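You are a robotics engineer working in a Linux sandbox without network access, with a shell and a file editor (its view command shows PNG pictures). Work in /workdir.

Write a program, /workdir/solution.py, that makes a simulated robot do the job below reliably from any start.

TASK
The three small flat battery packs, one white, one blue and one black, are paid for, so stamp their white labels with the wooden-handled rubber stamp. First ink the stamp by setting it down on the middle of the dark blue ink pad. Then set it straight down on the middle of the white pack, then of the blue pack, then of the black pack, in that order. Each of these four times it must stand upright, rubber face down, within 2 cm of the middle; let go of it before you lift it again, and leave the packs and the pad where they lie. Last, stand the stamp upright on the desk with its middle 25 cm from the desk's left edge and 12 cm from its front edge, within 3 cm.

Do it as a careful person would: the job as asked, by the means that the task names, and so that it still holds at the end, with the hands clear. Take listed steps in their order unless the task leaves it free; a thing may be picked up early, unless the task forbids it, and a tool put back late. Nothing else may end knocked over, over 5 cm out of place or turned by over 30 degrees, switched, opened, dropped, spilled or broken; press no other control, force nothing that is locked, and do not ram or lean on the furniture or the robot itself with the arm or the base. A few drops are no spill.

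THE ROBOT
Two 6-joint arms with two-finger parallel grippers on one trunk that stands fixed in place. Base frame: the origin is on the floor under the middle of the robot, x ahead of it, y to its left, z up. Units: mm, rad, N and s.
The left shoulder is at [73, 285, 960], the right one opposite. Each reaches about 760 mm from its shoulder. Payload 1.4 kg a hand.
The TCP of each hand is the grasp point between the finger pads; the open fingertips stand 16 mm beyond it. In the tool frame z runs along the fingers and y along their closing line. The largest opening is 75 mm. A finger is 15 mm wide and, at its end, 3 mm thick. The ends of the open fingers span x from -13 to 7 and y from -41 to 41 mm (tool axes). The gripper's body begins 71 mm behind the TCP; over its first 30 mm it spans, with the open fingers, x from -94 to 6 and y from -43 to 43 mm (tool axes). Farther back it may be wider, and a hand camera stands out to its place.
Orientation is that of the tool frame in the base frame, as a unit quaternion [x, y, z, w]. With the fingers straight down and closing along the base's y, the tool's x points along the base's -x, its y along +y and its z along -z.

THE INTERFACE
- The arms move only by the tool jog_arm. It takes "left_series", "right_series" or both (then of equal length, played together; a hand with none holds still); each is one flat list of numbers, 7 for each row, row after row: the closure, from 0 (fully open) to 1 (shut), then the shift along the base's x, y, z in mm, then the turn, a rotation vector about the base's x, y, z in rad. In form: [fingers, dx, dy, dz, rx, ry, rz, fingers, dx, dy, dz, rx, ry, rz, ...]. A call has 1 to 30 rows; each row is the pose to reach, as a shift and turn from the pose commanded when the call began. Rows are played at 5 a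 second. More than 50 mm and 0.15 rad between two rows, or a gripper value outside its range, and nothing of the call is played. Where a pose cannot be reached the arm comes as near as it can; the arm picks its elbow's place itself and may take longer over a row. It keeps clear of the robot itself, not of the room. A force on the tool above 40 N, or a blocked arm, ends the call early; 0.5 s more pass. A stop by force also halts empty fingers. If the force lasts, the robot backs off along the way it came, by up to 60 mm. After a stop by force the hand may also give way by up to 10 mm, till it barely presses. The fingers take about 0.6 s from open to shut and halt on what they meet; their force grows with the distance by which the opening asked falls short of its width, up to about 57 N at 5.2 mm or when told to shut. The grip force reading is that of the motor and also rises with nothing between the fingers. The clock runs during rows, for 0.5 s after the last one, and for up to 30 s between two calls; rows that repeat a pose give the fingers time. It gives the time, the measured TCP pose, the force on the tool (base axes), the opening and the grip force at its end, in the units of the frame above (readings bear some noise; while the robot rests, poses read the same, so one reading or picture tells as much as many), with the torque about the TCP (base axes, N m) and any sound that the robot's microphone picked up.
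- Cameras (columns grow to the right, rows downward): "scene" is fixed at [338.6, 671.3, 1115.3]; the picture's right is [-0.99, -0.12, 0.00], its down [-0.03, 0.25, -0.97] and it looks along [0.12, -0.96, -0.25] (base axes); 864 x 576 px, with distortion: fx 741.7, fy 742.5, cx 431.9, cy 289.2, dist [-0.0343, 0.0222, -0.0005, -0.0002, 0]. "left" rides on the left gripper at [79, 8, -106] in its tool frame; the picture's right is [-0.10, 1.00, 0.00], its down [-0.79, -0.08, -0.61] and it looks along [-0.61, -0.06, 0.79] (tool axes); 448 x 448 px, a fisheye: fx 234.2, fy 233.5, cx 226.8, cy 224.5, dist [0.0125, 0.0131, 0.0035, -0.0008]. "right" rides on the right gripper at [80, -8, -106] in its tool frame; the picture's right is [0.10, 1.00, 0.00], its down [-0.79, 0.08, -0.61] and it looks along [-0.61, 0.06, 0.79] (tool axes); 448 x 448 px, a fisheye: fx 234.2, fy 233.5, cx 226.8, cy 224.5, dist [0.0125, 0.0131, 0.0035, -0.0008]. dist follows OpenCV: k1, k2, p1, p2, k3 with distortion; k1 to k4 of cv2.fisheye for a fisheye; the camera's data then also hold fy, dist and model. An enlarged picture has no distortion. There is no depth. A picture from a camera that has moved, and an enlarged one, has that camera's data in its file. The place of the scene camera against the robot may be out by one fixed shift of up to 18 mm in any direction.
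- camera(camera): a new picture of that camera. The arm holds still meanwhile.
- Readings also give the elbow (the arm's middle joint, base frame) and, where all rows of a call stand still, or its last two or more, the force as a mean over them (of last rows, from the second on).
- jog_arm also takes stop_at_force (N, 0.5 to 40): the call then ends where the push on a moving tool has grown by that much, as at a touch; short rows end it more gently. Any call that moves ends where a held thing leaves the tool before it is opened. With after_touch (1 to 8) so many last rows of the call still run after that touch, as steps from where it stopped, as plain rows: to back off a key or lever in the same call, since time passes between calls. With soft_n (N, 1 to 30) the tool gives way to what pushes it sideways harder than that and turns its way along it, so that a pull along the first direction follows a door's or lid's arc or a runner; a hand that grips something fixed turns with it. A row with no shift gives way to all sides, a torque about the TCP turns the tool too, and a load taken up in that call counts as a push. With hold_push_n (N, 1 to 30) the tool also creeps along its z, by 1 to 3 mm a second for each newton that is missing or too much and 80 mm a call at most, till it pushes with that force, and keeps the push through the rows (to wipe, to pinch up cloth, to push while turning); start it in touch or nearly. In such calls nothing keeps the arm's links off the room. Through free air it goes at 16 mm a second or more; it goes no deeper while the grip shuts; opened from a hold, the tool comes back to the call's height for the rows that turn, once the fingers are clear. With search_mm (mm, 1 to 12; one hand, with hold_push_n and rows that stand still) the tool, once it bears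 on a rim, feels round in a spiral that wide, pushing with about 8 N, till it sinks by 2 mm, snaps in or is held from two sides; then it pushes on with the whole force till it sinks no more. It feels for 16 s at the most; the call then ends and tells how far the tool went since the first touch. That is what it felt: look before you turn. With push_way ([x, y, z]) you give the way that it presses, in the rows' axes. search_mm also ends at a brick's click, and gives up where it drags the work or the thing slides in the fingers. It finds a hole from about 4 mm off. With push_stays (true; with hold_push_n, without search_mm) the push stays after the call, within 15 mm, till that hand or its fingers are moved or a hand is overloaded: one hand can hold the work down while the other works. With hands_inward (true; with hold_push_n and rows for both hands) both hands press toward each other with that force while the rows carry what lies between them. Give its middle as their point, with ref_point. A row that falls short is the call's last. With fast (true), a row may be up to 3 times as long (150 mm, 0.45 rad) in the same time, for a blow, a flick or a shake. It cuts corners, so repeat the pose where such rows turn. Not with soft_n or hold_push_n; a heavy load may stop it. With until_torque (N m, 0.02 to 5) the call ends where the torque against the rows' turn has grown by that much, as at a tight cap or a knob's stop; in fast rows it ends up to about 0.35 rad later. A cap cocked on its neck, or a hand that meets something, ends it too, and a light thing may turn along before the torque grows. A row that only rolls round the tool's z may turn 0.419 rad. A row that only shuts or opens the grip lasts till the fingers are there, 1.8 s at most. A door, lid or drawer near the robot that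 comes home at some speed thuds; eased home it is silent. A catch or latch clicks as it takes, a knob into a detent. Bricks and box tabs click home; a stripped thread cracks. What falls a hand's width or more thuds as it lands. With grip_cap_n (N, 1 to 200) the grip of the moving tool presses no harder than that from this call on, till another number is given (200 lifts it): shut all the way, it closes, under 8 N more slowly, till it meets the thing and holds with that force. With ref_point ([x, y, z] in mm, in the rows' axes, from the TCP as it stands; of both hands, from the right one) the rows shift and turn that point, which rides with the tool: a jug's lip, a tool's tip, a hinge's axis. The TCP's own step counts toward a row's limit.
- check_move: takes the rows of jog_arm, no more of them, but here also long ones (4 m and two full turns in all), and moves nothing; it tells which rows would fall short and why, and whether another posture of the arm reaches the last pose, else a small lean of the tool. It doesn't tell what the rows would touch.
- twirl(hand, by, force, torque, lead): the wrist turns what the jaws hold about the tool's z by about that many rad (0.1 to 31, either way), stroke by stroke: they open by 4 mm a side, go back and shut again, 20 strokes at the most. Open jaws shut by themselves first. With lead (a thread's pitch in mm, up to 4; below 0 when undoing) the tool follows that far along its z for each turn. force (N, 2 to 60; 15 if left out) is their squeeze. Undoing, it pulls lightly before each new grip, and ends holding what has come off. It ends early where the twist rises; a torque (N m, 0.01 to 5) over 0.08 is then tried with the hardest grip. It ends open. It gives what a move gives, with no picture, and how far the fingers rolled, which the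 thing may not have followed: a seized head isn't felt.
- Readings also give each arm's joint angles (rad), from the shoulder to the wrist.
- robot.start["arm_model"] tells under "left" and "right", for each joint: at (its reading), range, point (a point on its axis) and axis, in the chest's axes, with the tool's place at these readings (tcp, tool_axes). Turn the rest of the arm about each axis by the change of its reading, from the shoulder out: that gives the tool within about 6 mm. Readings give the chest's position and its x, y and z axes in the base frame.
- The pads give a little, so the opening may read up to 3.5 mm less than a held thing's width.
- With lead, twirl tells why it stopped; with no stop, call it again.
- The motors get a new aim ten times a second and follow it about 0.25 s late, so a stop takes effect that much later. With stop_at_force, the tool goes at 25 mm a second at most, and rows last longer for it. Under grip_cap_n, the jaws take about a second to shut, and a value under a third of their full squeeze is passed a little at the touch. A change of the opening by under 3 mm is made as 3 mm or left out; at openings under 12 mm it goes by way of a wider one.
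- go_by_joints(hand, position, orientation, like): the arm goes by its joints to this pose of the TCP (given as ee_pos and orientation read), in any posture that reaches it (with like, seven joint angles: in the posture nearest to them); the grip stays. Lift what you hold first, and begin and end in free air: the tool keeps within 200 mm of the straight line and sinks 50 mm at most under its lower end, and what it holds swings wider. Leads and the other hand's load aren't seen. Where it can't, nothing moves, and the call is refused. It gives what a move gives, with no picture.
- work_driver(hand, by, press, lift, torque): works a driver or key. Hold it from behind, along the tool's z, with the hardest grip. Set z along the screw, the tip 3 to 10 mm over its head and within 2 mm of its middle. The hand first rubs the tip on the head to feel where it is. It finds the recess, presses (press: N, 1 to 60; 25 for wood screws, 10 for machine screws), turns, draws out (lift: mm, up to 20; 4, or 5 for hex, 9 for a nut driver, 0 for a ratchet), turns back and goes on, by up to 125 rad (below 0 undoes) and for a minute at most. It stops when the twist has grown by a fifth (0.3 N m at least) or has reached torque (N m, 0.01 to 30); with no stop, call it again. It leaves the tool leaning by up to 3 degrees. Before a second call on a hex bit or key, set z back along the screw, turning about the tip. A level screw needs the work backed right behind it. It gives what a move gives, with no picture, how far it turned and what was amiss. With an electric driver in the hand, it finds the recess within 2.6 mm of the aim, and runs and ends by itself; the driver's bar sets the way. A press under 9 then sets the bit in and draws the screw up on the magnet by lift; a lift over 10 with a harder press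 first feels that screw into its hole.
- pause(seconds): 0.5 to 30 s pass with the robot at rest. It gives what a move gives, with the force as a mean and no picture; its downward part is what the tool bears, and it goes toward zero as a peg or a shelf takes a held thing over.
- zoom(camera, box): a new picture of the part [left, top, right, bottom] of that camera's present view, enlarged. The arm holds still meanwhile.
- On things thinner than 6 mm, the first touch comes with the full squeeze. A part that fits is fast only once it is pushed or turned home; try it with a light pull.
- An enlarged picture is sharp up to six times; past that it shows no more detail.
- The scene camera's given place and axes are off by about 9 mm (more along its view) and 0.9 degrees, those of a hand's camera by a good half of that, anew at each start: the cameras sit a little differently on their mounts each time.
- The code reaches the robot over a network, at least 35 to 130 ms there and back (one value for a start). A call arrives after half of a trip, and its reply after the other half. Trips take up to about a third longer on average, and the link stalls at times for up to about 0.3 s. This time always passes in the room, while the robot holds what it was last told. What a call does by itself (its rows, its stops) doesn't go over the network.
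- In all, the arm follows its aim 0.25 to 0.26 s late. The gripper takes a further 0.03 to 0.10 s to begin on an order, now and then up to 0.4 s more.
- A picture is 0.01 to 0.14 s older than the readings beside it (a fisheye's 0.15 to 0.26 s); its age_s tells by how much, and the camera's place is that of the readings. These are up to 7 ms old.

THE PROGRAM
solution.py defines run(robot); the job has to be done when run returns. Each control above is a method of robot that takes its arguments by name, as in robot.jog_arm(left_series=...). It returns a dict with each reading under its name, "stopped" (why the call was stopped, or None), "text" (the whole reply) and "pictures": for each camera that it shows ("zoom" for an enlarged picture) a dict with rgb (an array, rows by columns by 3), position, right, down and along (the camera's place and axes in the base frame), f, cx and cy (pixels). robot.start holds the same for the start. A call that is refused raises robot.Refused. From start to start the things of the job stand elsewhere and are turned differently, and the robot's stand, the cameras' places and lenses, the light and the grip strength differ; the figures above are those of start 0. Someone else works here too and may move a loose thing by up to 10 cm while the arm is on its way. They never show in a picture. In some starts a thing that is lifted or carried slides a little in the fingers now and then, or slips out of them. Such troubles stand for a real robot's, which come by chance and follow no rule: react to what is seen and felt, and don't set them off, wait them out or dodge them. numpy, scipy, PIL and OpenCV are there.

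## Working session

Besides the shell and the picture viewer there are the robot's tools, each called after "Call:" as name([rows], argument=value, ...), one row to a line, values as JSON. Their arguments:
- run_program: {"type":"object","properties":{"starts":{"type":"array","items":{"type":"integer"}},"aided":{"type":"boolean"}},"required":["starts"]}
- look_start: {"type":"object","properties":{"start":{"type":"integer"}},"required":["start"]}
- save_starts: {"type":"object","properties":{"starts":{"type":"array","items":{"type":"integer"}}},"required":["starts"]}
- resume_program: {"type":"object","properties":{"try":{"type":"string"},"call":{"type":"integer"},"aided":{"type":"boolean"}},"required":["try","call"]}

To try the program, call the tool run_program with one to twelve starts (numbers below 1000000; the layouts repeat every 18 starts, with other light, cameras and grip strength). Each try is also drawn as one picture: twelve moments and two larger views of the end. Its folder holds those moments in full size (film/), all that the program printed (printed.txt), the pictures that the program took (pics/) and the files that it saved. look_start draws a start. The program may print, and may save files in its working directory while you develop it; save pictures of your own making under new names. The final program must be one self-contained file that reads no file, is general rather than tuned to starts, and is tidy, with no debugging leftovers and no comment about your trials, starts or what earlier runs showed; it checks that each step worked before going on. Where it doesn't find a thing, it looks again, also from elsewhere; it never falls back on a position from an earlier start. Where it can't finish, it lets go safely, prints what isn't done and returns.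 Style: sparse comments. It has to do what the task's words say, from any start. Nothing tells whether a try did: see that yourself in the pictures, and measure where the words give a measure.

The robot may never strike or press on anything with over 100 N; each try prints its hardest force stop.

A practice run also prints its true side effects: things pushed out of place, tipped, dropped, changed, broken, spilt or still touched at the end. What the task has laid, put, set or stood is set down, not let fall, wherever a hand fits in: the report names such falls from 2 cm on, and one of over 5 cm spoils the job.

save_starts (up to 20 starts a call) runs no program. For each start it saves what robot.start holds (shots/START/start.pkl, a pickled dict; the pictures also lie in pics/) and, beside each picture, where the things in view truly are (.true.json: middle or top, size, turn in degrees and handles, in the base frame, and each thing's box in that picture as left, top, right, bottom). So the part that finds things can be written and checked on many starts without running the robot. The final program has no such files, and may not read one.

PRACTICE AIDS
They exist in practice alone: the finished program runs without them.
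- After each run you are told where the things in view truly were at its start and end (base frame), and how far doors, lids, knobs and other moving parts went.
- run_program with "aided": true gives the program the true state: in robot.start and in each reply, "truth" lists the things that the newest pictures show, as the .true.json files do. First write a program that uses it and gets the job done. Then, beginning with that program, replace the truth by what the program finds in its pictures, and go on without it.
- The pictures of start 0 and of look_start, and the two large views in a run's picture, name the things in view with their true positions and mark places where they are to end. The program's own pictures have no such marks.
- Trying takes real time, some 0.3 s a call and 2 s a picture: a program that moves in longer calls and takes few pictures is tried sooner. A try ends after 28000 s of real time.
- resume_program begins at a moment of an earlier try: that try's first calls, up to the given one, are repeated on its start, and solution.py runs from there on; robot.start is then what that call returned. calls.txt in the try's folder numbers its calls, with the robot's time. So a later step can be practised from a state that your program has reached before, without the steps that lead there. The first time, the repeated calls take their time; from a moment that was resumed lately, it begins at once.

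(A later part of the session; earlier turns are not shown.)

View /tmp/m1.png

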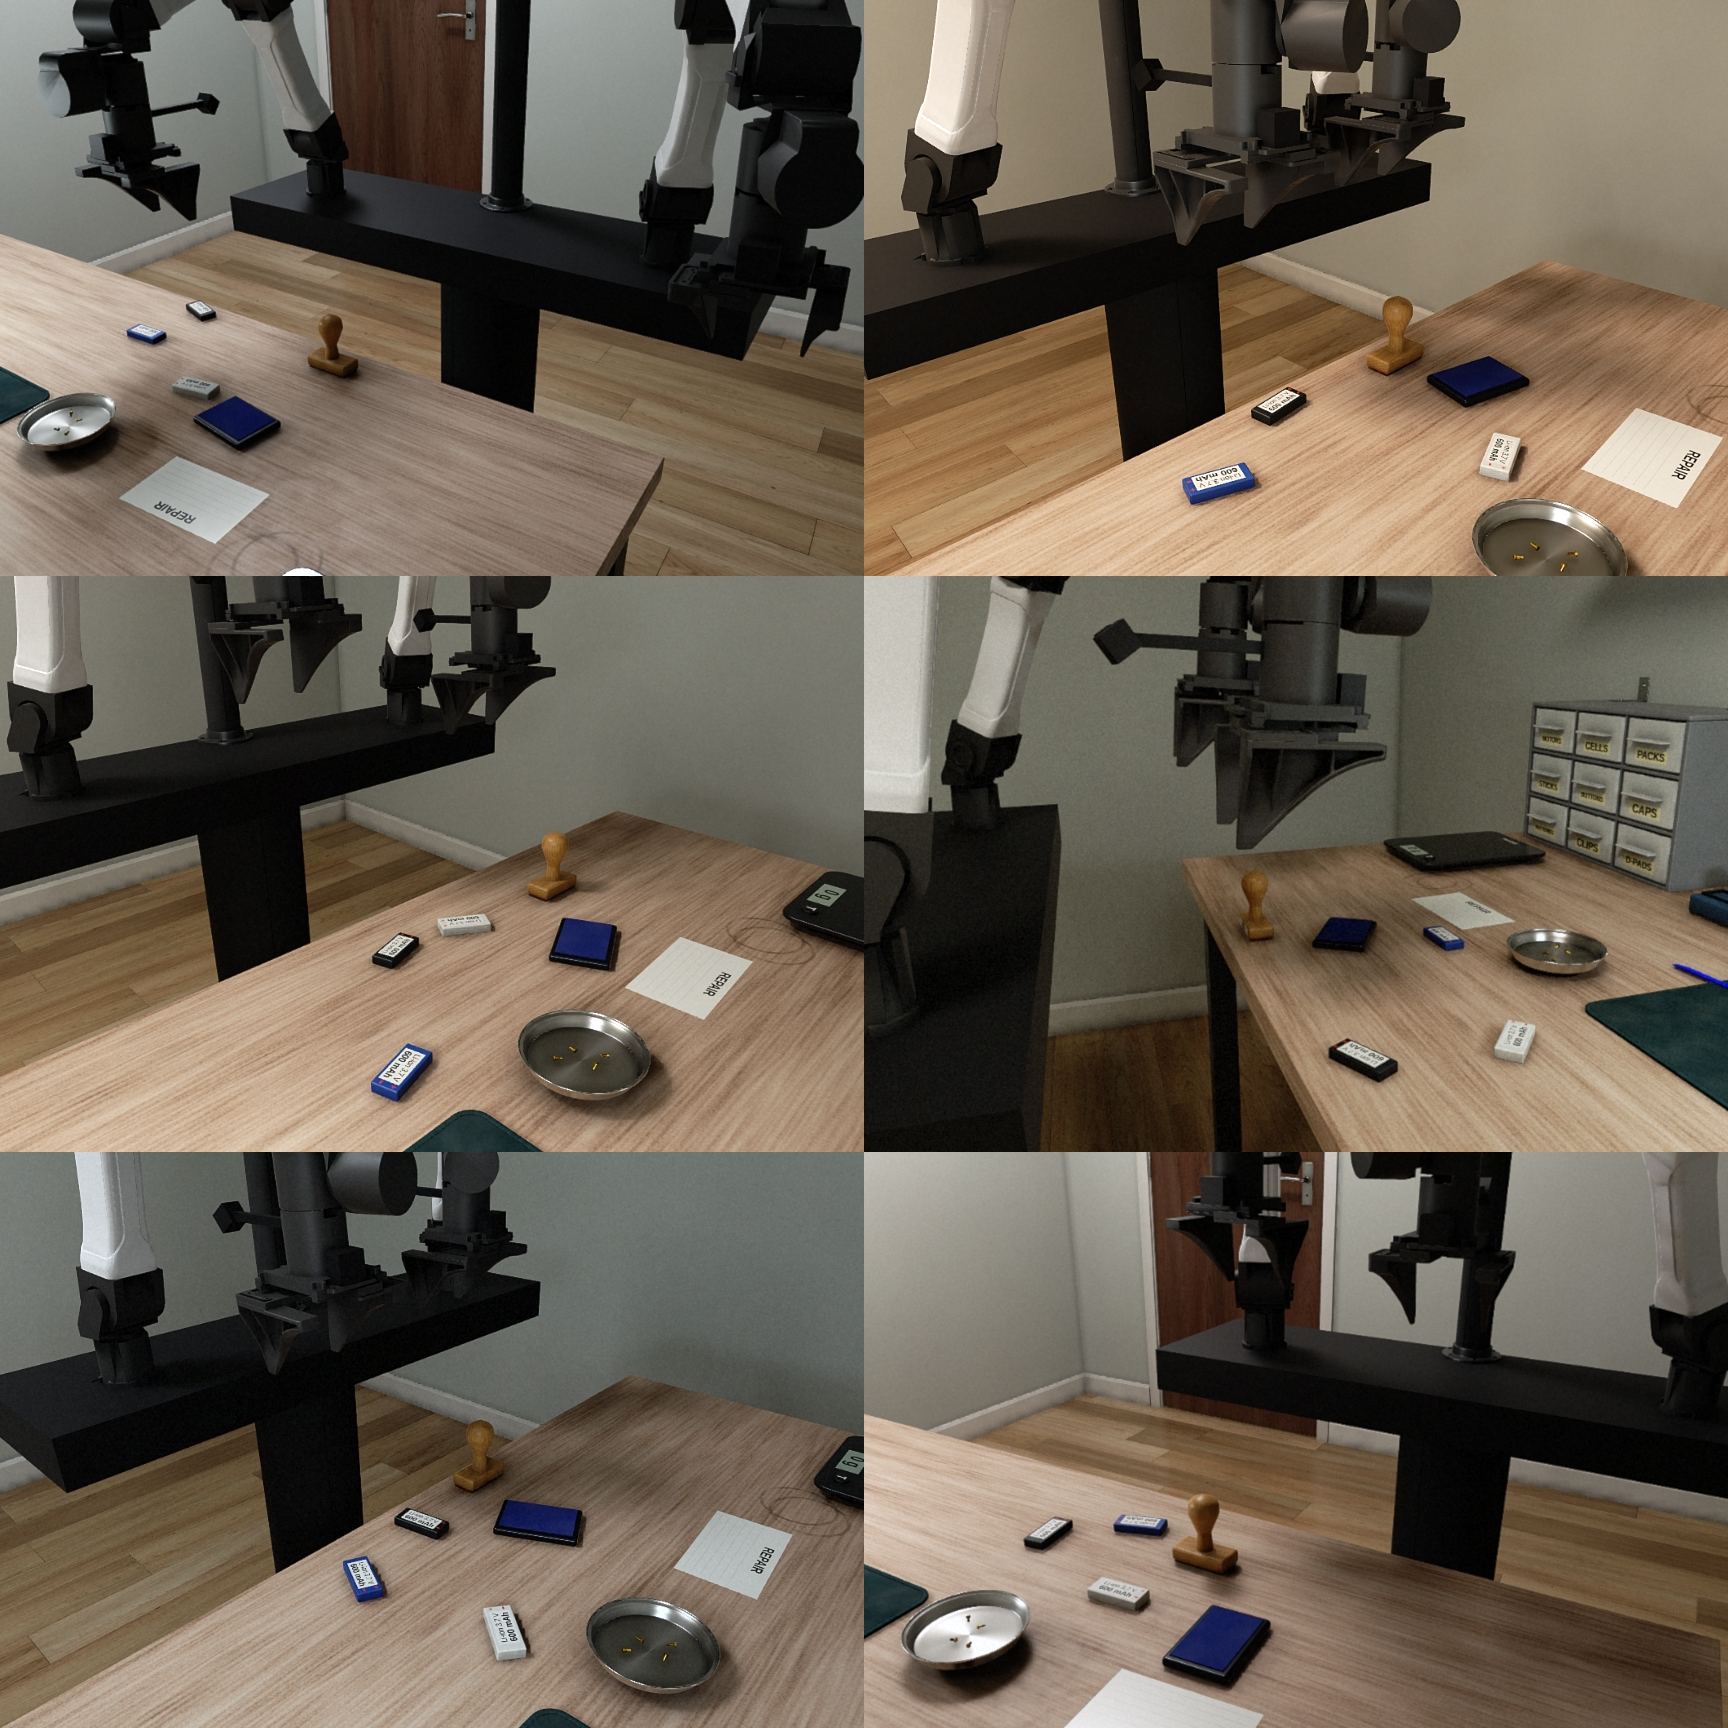

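View /tmp/m2.png

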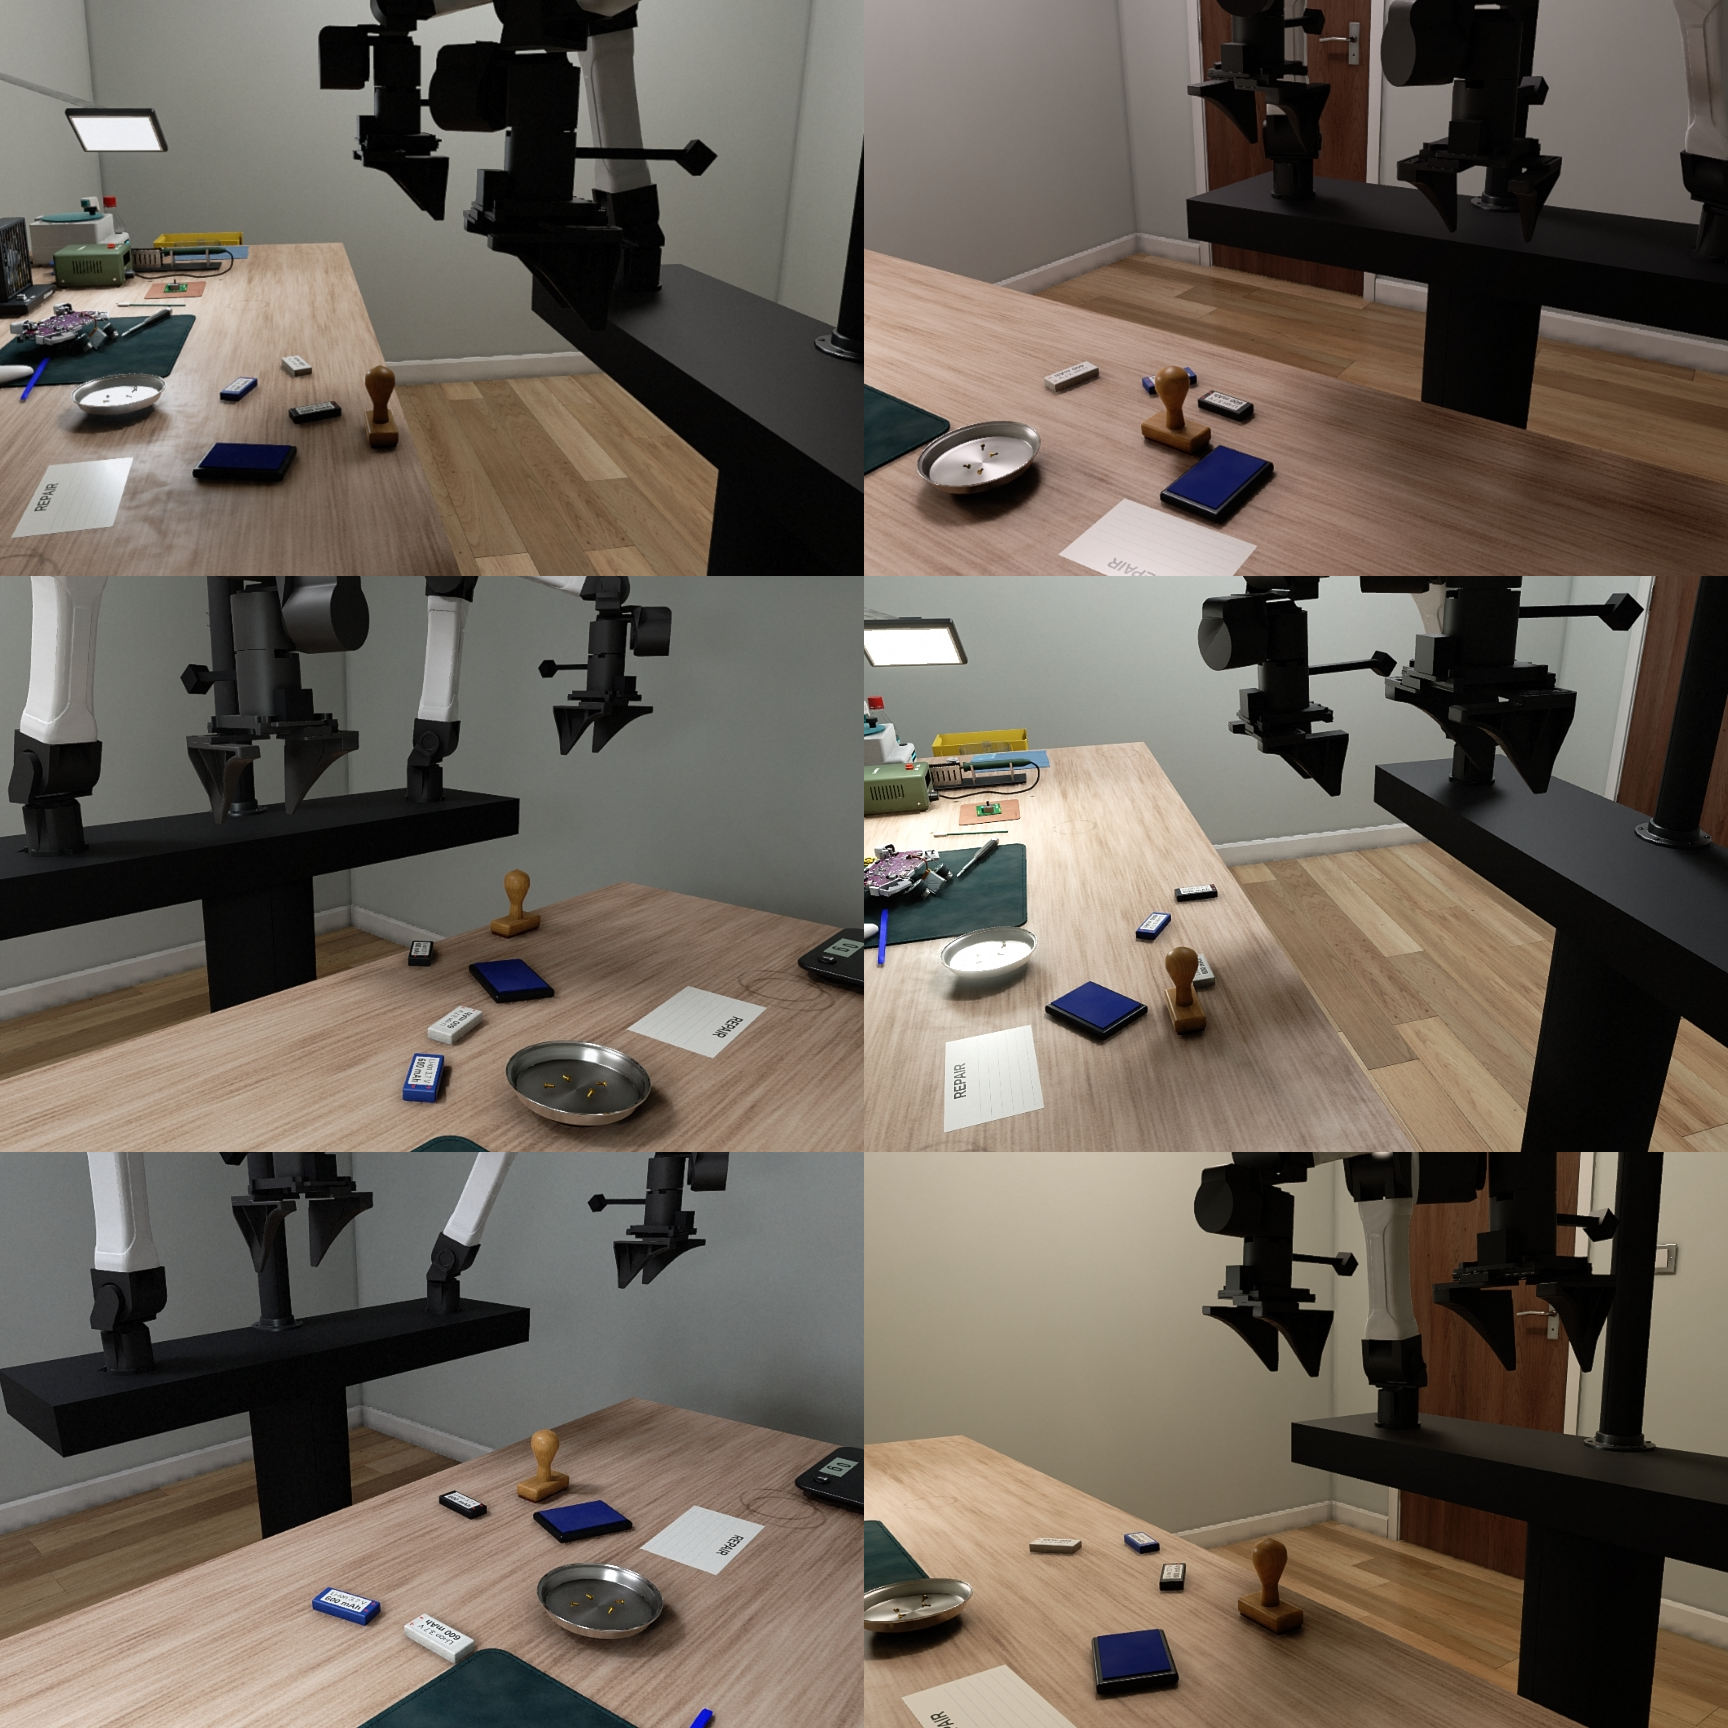

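```bash
cd /workdir; cat > solution.py <<'EOF'
import numpy as np, pickle, time, os
from scipy.spatial.transform import Rotation as Rot

def toolR(az, tilt):
    z = np.array([np.sin(tilt), 0, -np.cos(tilt)]); y = np.array([0, 1., 0])
    return Rot.from_euler('z', az).as_matrix() @ np.column_stack([np.cross(y, z), y, z])

def run(robot):
    log = []
    print(os.getcwd(), os.listdir('.'), [a for a in dir(robot) if not a.startswith('_')])
    s = robot.start
    cmd = {h: [np.array(s[h+'_ee_pos']), Rot.from_quat(s[h+'_orientation']).as_matrix()] for h in ('left', 'right')}
    def go(h, p, R, g=0., **kw):
        p0, R0 = cmd[h]
        d = np.array(p)-p0; w = Rot.from_matrix(R@R0.T).as_rotvec()
        n = int(max(np.linalg.norm(d)/30, np.linalg.norm(w)/0.12))+1
        rows = []
        for i in range(1, n+1): rows += [g, *(d*i/n), *(w*i/n)]
        t = time.time()
        r = getattr(robot, 'jog_arm')(**{h+'_series': [float(v) for v in rows]}, **kw)
        cmd[h] = [np.array(p, float), R]
        print('GO', h, p, 'real', round(time.time()-t, 2), list(r.keys()), list(r.get('pictures', {}).keys())); print(r['text'])
        log.append(r); return r
    for box in ([360, 300, 440, 390], [215, 380, 315, 460], [285, 300, 385, 370]):
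        r = robot.zoom(camera='scene', box=box); log.append(r)
        print(r['text'], {k: (v if k != 'rgb' else v.shape) for k, v in r['pictures']['zoom'].items()})
    print(robot.check_move(right_series=[0, 400, 0, -150, 0, 0, 0])['text'])
    go('left', [300, 350, 1000], toolR(0, 0))
    az = np.arctan2(-208+300, 483-60)
    go('right', [420, -222, 930], toolR(az, 0.3))
    r = robot.camera(camera='right'); log.append(r); print(r['text'])
    go('right', [440, -217, 860], toolR(az, 0.8))
    r = robot.camera(camera='right'); log.append(r)
    r = robot.zoom(camera='right', box=[124, 124, 324, 324]); log.append(r)
    print(r['text'], {k: (v if k != 'rgb' else v.shape) for k, v in r['pictures']['zoom'].items()})
    r = robot.zoom(camera='right', box=[24, 24, 424, 424]); log.append(r)
    print(r['text'], {k: (v if k != 'rgb' else v.shape) for k, v in r['pictures']['zoom'].items()})
    r = go('right', [483, -208, 823], toolR(az, 0.8))
    r = robot.camera(camera='right'); log.append(r)
    r = robot.zoom(camera='scene', box=[330, 240, 500, 390]); log.append(r)
    r = go('right', [483, -208, 823], toolR(az, 0.8), 1.0)
    r = robot.camera(camera='right'); log.append(r)
    r = go('right', [483, -208, 853], toolR(az, 0.8), 1.0)
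    r = robot.camera(camera='right'); log.append(r); print(r.get('truth'))
    r = robot.zoom(camera='right', box=[104, 64, 344, 304]); log.append(r)
    r = go('right', [483, -208, 813], toolR(az, 0.8), 1.0, stop_at_force=5)
    pickle.dump(log, open('log.pkl', 'wb'))
EOF
```

```text
(no output)
```

Call:
run_program(starts=[0], aided=true)

```text
start 0: the program ran to its end; ended at 12 s after 20 calls; force stops 0; side effects: stamp is still touched; picture: runs/002_start0/film.png
truly, at the start (base frame, mm): rubber stamp middle [483.0, -208.0, 799.0], turned -90.0 degrees; open ink pad middle [598.0, -33.0, 765.0], turned -90.0 degrees; white cell pack middle [632.0, -334.0, 765.0], turned 75.0 degrees; blue cell pack middle [567.0, -311.0, 765.0], turned 124.0 degrees; black cell pack middle [454.0, -286.0, 765.0], turned -10.0 degrees; repair desk middle [790.0, -450.0, 380.0], turned -90.0 degrees
truly, at the end (base frame, mm): rubber stamp middle [487.0, -207.0, 799.0], turned -90.0 degrees; open ink pad middle [598.0, -33.0, 765.0], turned -90.0 degrees; white cell pack middle [632.0, -334.0, 765.0], turned 75.0 degrees; blue cell pack middle [567.0, -311.0, 765.0], turned 124.0 degrees; black cell pack middle [454.0, -286.0, 765.0], turned -10.0 degrees; repair desk middle [790.0, -450.0, 380.0], turned -90.0 degrees; brass screw middle [704.0, -212.0, 775.0], turned -156.0 degrees; screw dish middle [715.0, -215.0, 772.0], turned -90.0 degrees; brass screw middle [726.0, -201.0, 775.0], turned -106.0 degrees; brass screw middle [728.0, -217.0, 775.0], turned -36.0 degrees; repair card middle [710.0, -20.0, 760.0], turned -86.0 degrees; blue pry tool middle [841.0, -330.0, 764.0], turned -83.0 degrees; silver-faced rumble motor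 middle [811.0, -431.0, 772.0], turned -94.0 degrees; pouch battery middle [797.0, -455.0, 773.0], turned -62.0 degrees; work mat middle [803.0, -453.0, 761.0], turned -90.0 degrees; grey-faced rumble motor middle [789.0, -482.0, 772.0], turned -86.0 degrees
truly, parts that move: inner thumbstick turns from 0 (shut) to 22 (open) degrees: 0 at the start, 0 to 0 on the way, 0 at the end
841.0, -330.0, 764.0], 'size': [150.0, 7.0, 3.0], 'yaw': -83.0, 'tilt': 0, 'foot_top_z': [763.0, 766.0]}, {'name': 'silver-faced rumble motor', 'centre': [811.0, -431.0, 772.0], 'size': [24.0, 24.0, 20.0], 'yaw': -94.0, 'tilt': 37, 'foot_top_z': [757.0, 787.0]}, {'name': 'pouch battery', 'centre': [797.0, -455.0, 773.0], 'size': [52.0, 22.0, 5.0], 'yaw': -62.0, 'tilt': 48, 'foot_top_z': [763.0, 783.0]}, {'name': 'work mat', 'centre': [803.0, -453.0, 761.0], 'size': [299.0, 250.0, 3.0], 'yaw': -90.0, 'tilt': 0, 'foot_top_z': [760.0, 763.0]}, {'name': 'grey-faced rumble motor', 'centre': [789.0, -482.0, 772.0], 'size': [24.0, 24.0, 20.0], 'yaw': -86.0, 'tilt': 37, 'foot_top_z': [757.0, 787.0]}, {'name': 'inner thumbstick', 'centre': [841.0, -452.0, 771.0], 'handles': [[841.0, -452.0, 763.0]], 'moves': 'turns', 'axis': [0.96, -0.29, 0.0], 'pivot': [841.0, -452.0, 784.0], 'now': 0.0, 'shut_open': [0.0, 22.0]}, {'name': 'black precision screwdriver', 'centre': [747.0, -537.0, 769.0], 'size': [12.0, 12.0, 132.0], 'yaw': 161.0, 'tilt': 90, 'foot_top_z': [761.0, 777.0]}]
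GO right [483, -208, 813] real 4.03 ['stopped', 'text', 'clock', 'left_ee_pos', 'left_orientation', 'left_wrist_force', 'left_moment', 'left_width', 'left_grasp_force', 'left_joint angles', 'left_elbow', 'right_ee_pos', 'right_orientation', 'right_wrist_force', 'right_moment', 'right_width', 'right_grasp_force', 'right_joint angles', 'right_elbow', "right joints allow a turn about the tool's z of", 'chest position', 'chest axes', 'stopped in row 2 (right hand)', 'truth', 'pictures'] []
clock: 12.4
left_ee_pos: [299.6, 350.4, 999.3]
left_orientation: [0.0, 1.0, 0.003, 0.002]
left_wrist_force: [0.1, -1.1, 0.0]
left_moment: [0.04, 0.0, -0.01]
left_width: 75.1
left_grasp_force: 0.1
left_joint angles: [-0.171, 0.056, 0.0, 1.689, 1.389, 1.578, -0.171]
left_elbow: [94.1, 305.9, 1224.0]
right_ee_pos: [484.5, -207.7, 823.2]
right_orientation: [-0.096, 0.914, 0.044, 0.391]
right_wrist_force: [0.7, 0.1, -0.9]
right_moment: [-0.03, 0.07, 0.02]
right_width: 29.7
right_grasp_force: 57.0
right_joint angles: [0.213, 0.382, 0.0, 2.248, -0.298, 1.569, 0.003]
right_elbow: [175.8, -275.0, 1205.1]
right joints allow a turn about the tool's z of: [2.094, -2.094]
chest position: [-0.1, 0.0, 960.1]
chest axes: [[1.0, 0.0, 0.0], [0.0, 1.0, 0.0], [0.0, 0.0, 1.0]]
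stopped in row 2 (right hand): the force on the tool changed by as much as was asked; the commanded pose now lies on the row's line, as far along as the tool got
```

```bash
cd /workdir; ls -R runs/002_start0 | head -60; cut -c1-400 runs/002_start0/printed.txt | grep -v -E "^left_|^chest|elbow|moment" | head -120; cat runs/002_start0/calls.txt | cut -c1-200
```

```text
runs/002_start0:
calls.txt
film
film.png
log.pkl
pics
printed.txt
solution.py

runs/002_start0/film:
00_0s.png
01_0s.png
02_5s.png
03_5s.png
04_5s.png
05_5s.png
06_10s.png
07_10s.png
08_10s.png
09_10s.png
10_12s.png
11_12s.png

runs/002_start0/pics:
000_left.json
000_left.png
000_right.json
000_right.png
000_scene.json
000_scene.png
001_zoom.json
001_zoom.png
002_zoom.json
002_zoom.png
003_zoom.json
003_zoom.png
007_right.json
007_right.png
010_right.json
010_right.png
011_zoom.json
011_zoom.png
012_zoom.json
012_zoom.png
014_right.json
014_right.png
015_zoom.json
015_zoom.png
017_right.json
017_right.png
019_right.json
019_right.png
021_zoom.json
021_zoom.png
/workdir/runs/002_start0 ['.link', 'solution.py', 'printed.txt', 'pics'] ['Refused', 'start']
6.40 times; it has an f, cx and cy of its own {'position': array([ 338.6,  671.3, 1115.3]), 'right': array([-0.9926, -0.1216,  0.    ]), 'down': array([-0.0303,  0.2472, -0.9685]), 'along': array([ 0.1178, -0.9613, -0.2491]), 'f': 4747.3, 'cx': 636.2, 'cy': -69.1, 'age_s': 0.071, 'rgb': (576, 864, 3)}
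7.15 times; it has an f, cx and cy of its own {'position': array([ 338.6,  671.3, 1115.3]), 'right': array([-0.9926, -0.1216,  0.    ]), 'down': array([-0.0303,  0.2472, -0.9685]), 'along': array([ 0.1178, -0.9613, -0.2491]), 'f': 5301.0, 'cx': 1628.6, 'cy': -649.1, 'age_s': 0.075, 'rgb': (576, 864, 3)}
8.22 times; it has an f, cx and cy of its own {'position': array([ 338.6,  671.3, 1115.3]), 'right': array([-0.9926, -0.1216,  0.    ]), 'down': array([-0.0303,  0.2472, -0.9685]), 'along': array([ 0.1178, -0.9613, -0.2491]), 'f': 6098.9, 'cx': 1229.7, 'cy': -88.8, 'age_s': 0.078, 'rgb': (576, 864, 3)}
right hand would fall short: row 1 (row 1: joint 4 at its end (1 is at the shoulder); short by 171.0 mm and 0.0 rad; no clear posture reaches the last pose from here)
clock: 3.2
right_ee_pos: [272.5, -284.7, 997.3]
right_orientation: [0.001, 1.0, 0.003, 0.0]
right_wrist_force: [0.3, 0.0, 0.4]
right_width: 75.1
right_grasp_force: 0.1
right_joint angles: [0.056, -0.056, 0.0, 1.813, 1.386, 1.566, 0.058]
left joints allow a turn about the tool's z of: [1.92, -2.269]
clock: 5.0
right_ee_pos: [417.1, -223.9, 929.5]
right_orientation: [-0.099, 0.984, 0.017, 0.146]
right_wrist_force: [-4.4, -1.7, 0.4]
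right_width: 75.1
right_grasp_force: 0.0
right_joint angles: [0.208, 0.264, 0.0, 1.717, 0.866, 1.567, 0.007]
right joints allow a turn about the tool's z of: [2.094, -2.094]
taken
clock: 6.6
right_ee_pos: [442.2, -217.2, 860.8]
right_orientation: [-0.095, 0.917, 0.041, 0.385]
right_wrist_force: [2.0, -0.8, 0.8]
right_width: 75.1
right_grasp_force: 0.2
right_joint angles: [0.213, 0.138, 0.0, 2.367, -0.161, 1.571, 0.005]
right joints allow a turn about the tool's z of: [2.094, -2.094]
1.96 times; it has an f, cx and cy of its own {'position': array([ 316. , -252.2,  877.3]), 'right': array([-0.2731,  0.9598, -0.0656]), 'down': array([0.0934, 0.0943, 0.9912]), 'along': array([ 0.9575,  0.2645, -0.1154]), 'f': 459.6, 'cx': 230.9, 'cy': 225.0, 'age_s': 0.249, 'rgb': (448, 448, 3)}
0.45 times; it has an f, cx and cy of its own {'position': array([ 316. , -252.2,  877.3]), 'right': array([-0.2731,  0.9598, -0.0655]), 'down': array([0.0934, 0.0942, 0.9912]), 'along': array([ 0.9575,  0.2646, -0.1154]), 'f': 104.5, 'cx': 223.8, 'cy': 223.8, 'age_s': 0.232, 'rgb': (448, 448, 3)}
clock: 7.7
right_ee_pos: [479.5, -208.9, 823.2]
right_orientation: [-0.097, 0.917, 0.043, 0.384]
right_wrist_force: [-5.3, -1.8, 2.4]
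right_width: 75.1
right_grasp_force: 0.1
right_joint angles: [0.213, 0.37, 0.0, 2.255, -0.278, 1.567, 0.003]
right joints allow a turn about the tool's z of: [2.094, -2.094]
clock: 9.0
right_ee_pos: [480.9, -208.8, 822.9]
right_orientation: [-0.096, 0.916, 0.043, 0.387]
right_wrist_force: [-2.5, -0.5, 1.5]
right_mean force: [-2.61, -0.62, 1.14]
right_width: 29.7
right_grasp_force: 57.5
right_joint angles: [0.211, 0.374, 0.0, 2.253, -0.283, 1.567, 0.003]
right joints allow a turn about the tool's z of: [2.094, -2.094]
clock: 10.0
right_ee_pos: [477.5, -208.4, 844.7]
right_orientation: [-0.098, 0.92, 0.042, 0.376]
right_wrist_force: [2.7, -0.6, -2.7]
right_width: 29.7
right_grasp_force: 56.7
right_joint angles: [0.215, 0.305, 0.0, 2.217, -0.159, 1.569, 0.003]
right joints allow a turn about the tool's z of: [2.094, -2.094]
[{'name': 'rubber stamp', 'centre': [479.0, -209.0, 820.0], 'size': [62.0, 32.0, 78.0], 'yaw': -90.0, 'tilt': 1, 'foot_top_z': [780.0, 859.0], 'handles': [[480.0, -209.0, 842.0]]}, {'name': 'open ink pad', 'centre': [598.0, -33.0, 765.0], 'size': [85.0, 60.0, 11.0], 'yaw': -90.0, 'tilt': 0, 'foot_top_z': [760.0, 771.0]}, {'name': 'white cell pack', 'centre': [632.0, -334.0, 765.0], 'size': [54.0, 
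clock: 12.4
right_ee_pos: [484.5, -207.7, 823.2]
right_orientation: [-0.096, 0.914, 0.044, 0.391]
right_wrist_force: [0.7, 0.1, -0.9]
right_width: 29.7
right_grasp_force: 57.0
right_joint angles: [0.213, 0.382, 0.0, 2.248, -0.298, 1.569, 0.003]
right joints allow a turn about the tool's z of: [2.094, -2.094]
stopped in row 2 (right hand): the force on the tool changed by as much as was asked; the commanded pose now lies on the row's line, as far along as the tool got
1 0.1 s zoom
2 0.1 s zoom
3 0.2 s zoom
4 0.2 s check_move
5 3.2 s jog_arm
6 5.0 s jog_arm
7 5.0 s camera
8 6.6 s jog_arm
9 6.6 s camera
10 6.7 s zoom
11 6.8 s zoom
12 7.7 s jog_arm
13 7.8 s camera
14 7.8 s zoom
15 9.0 s jog_arm
16 9.0 s camera
17 10.0 s jog_arm
18 10.0 s camera
19 10.1 s zoom
20 12.4 s jog_arm
```

View /workdir/runs/002_start0/film.png

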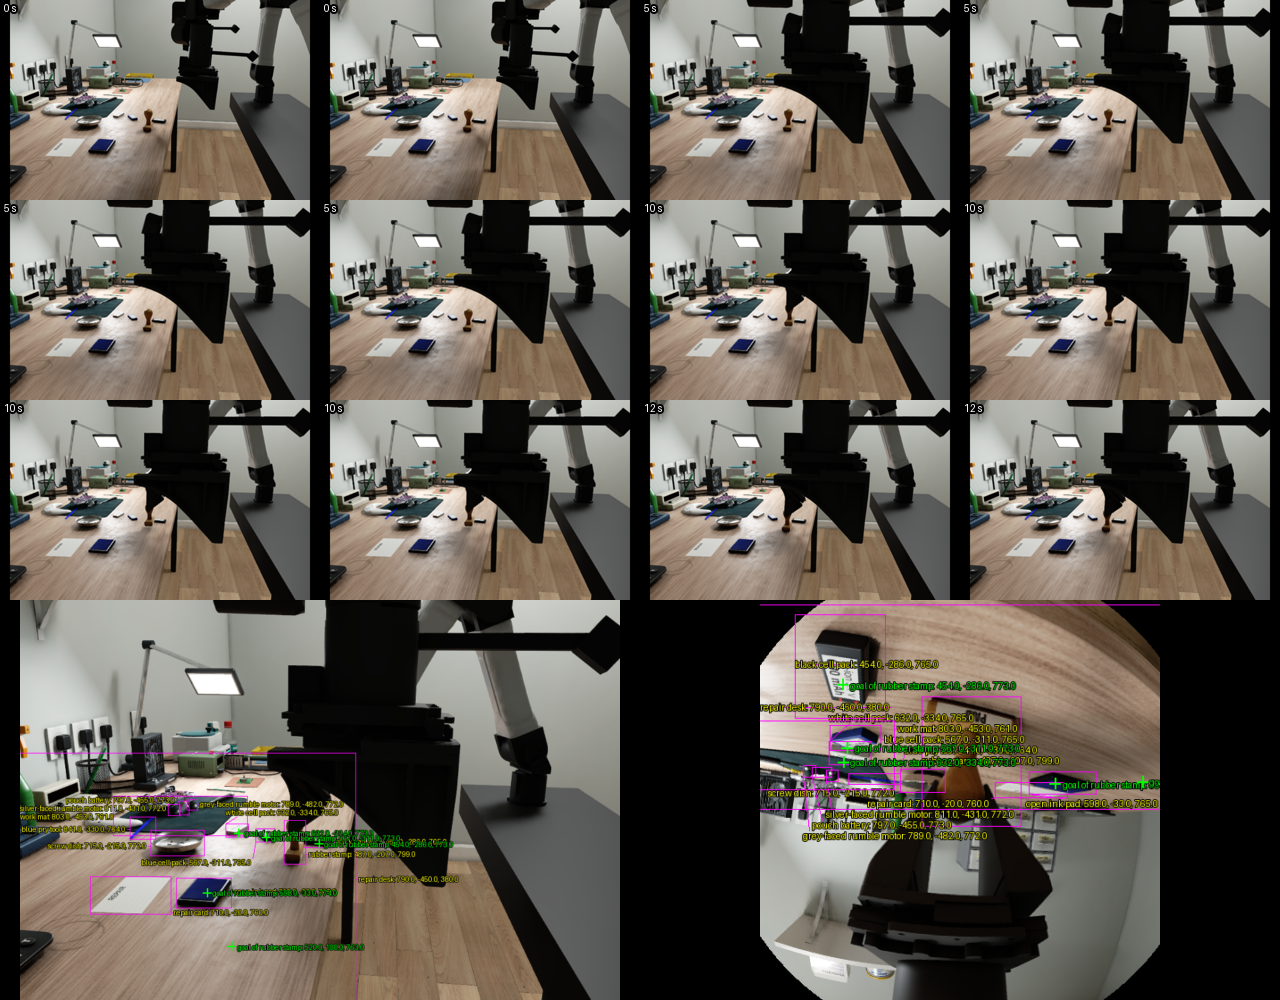

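```bash
cd /workdir/runs/002_start0/pics; python3 -c "
import cv2,numpy as np
a=[cv2.imread(f) for f in ['001_zoom.png','002_zoom.png','003_zoom.png','015_zoom.png']]
cv2.imwrite('/tmp/a.png',np.vstack([np.hstack(a[:2]),np.hstack(a[2:])]))
a=[cv2.imread(f) for f in ['007_right.png','010_right.png','011_zoom.png','012_zoom.png','014_right.png','017_right.png','019_right.png','021_zoom.png']]
cv2.imwrite('/tmp/b.png',np.vstack([np.hstack(a[:4]),np.hstack(a[4:])]))
"
```

```text
(no output)
```

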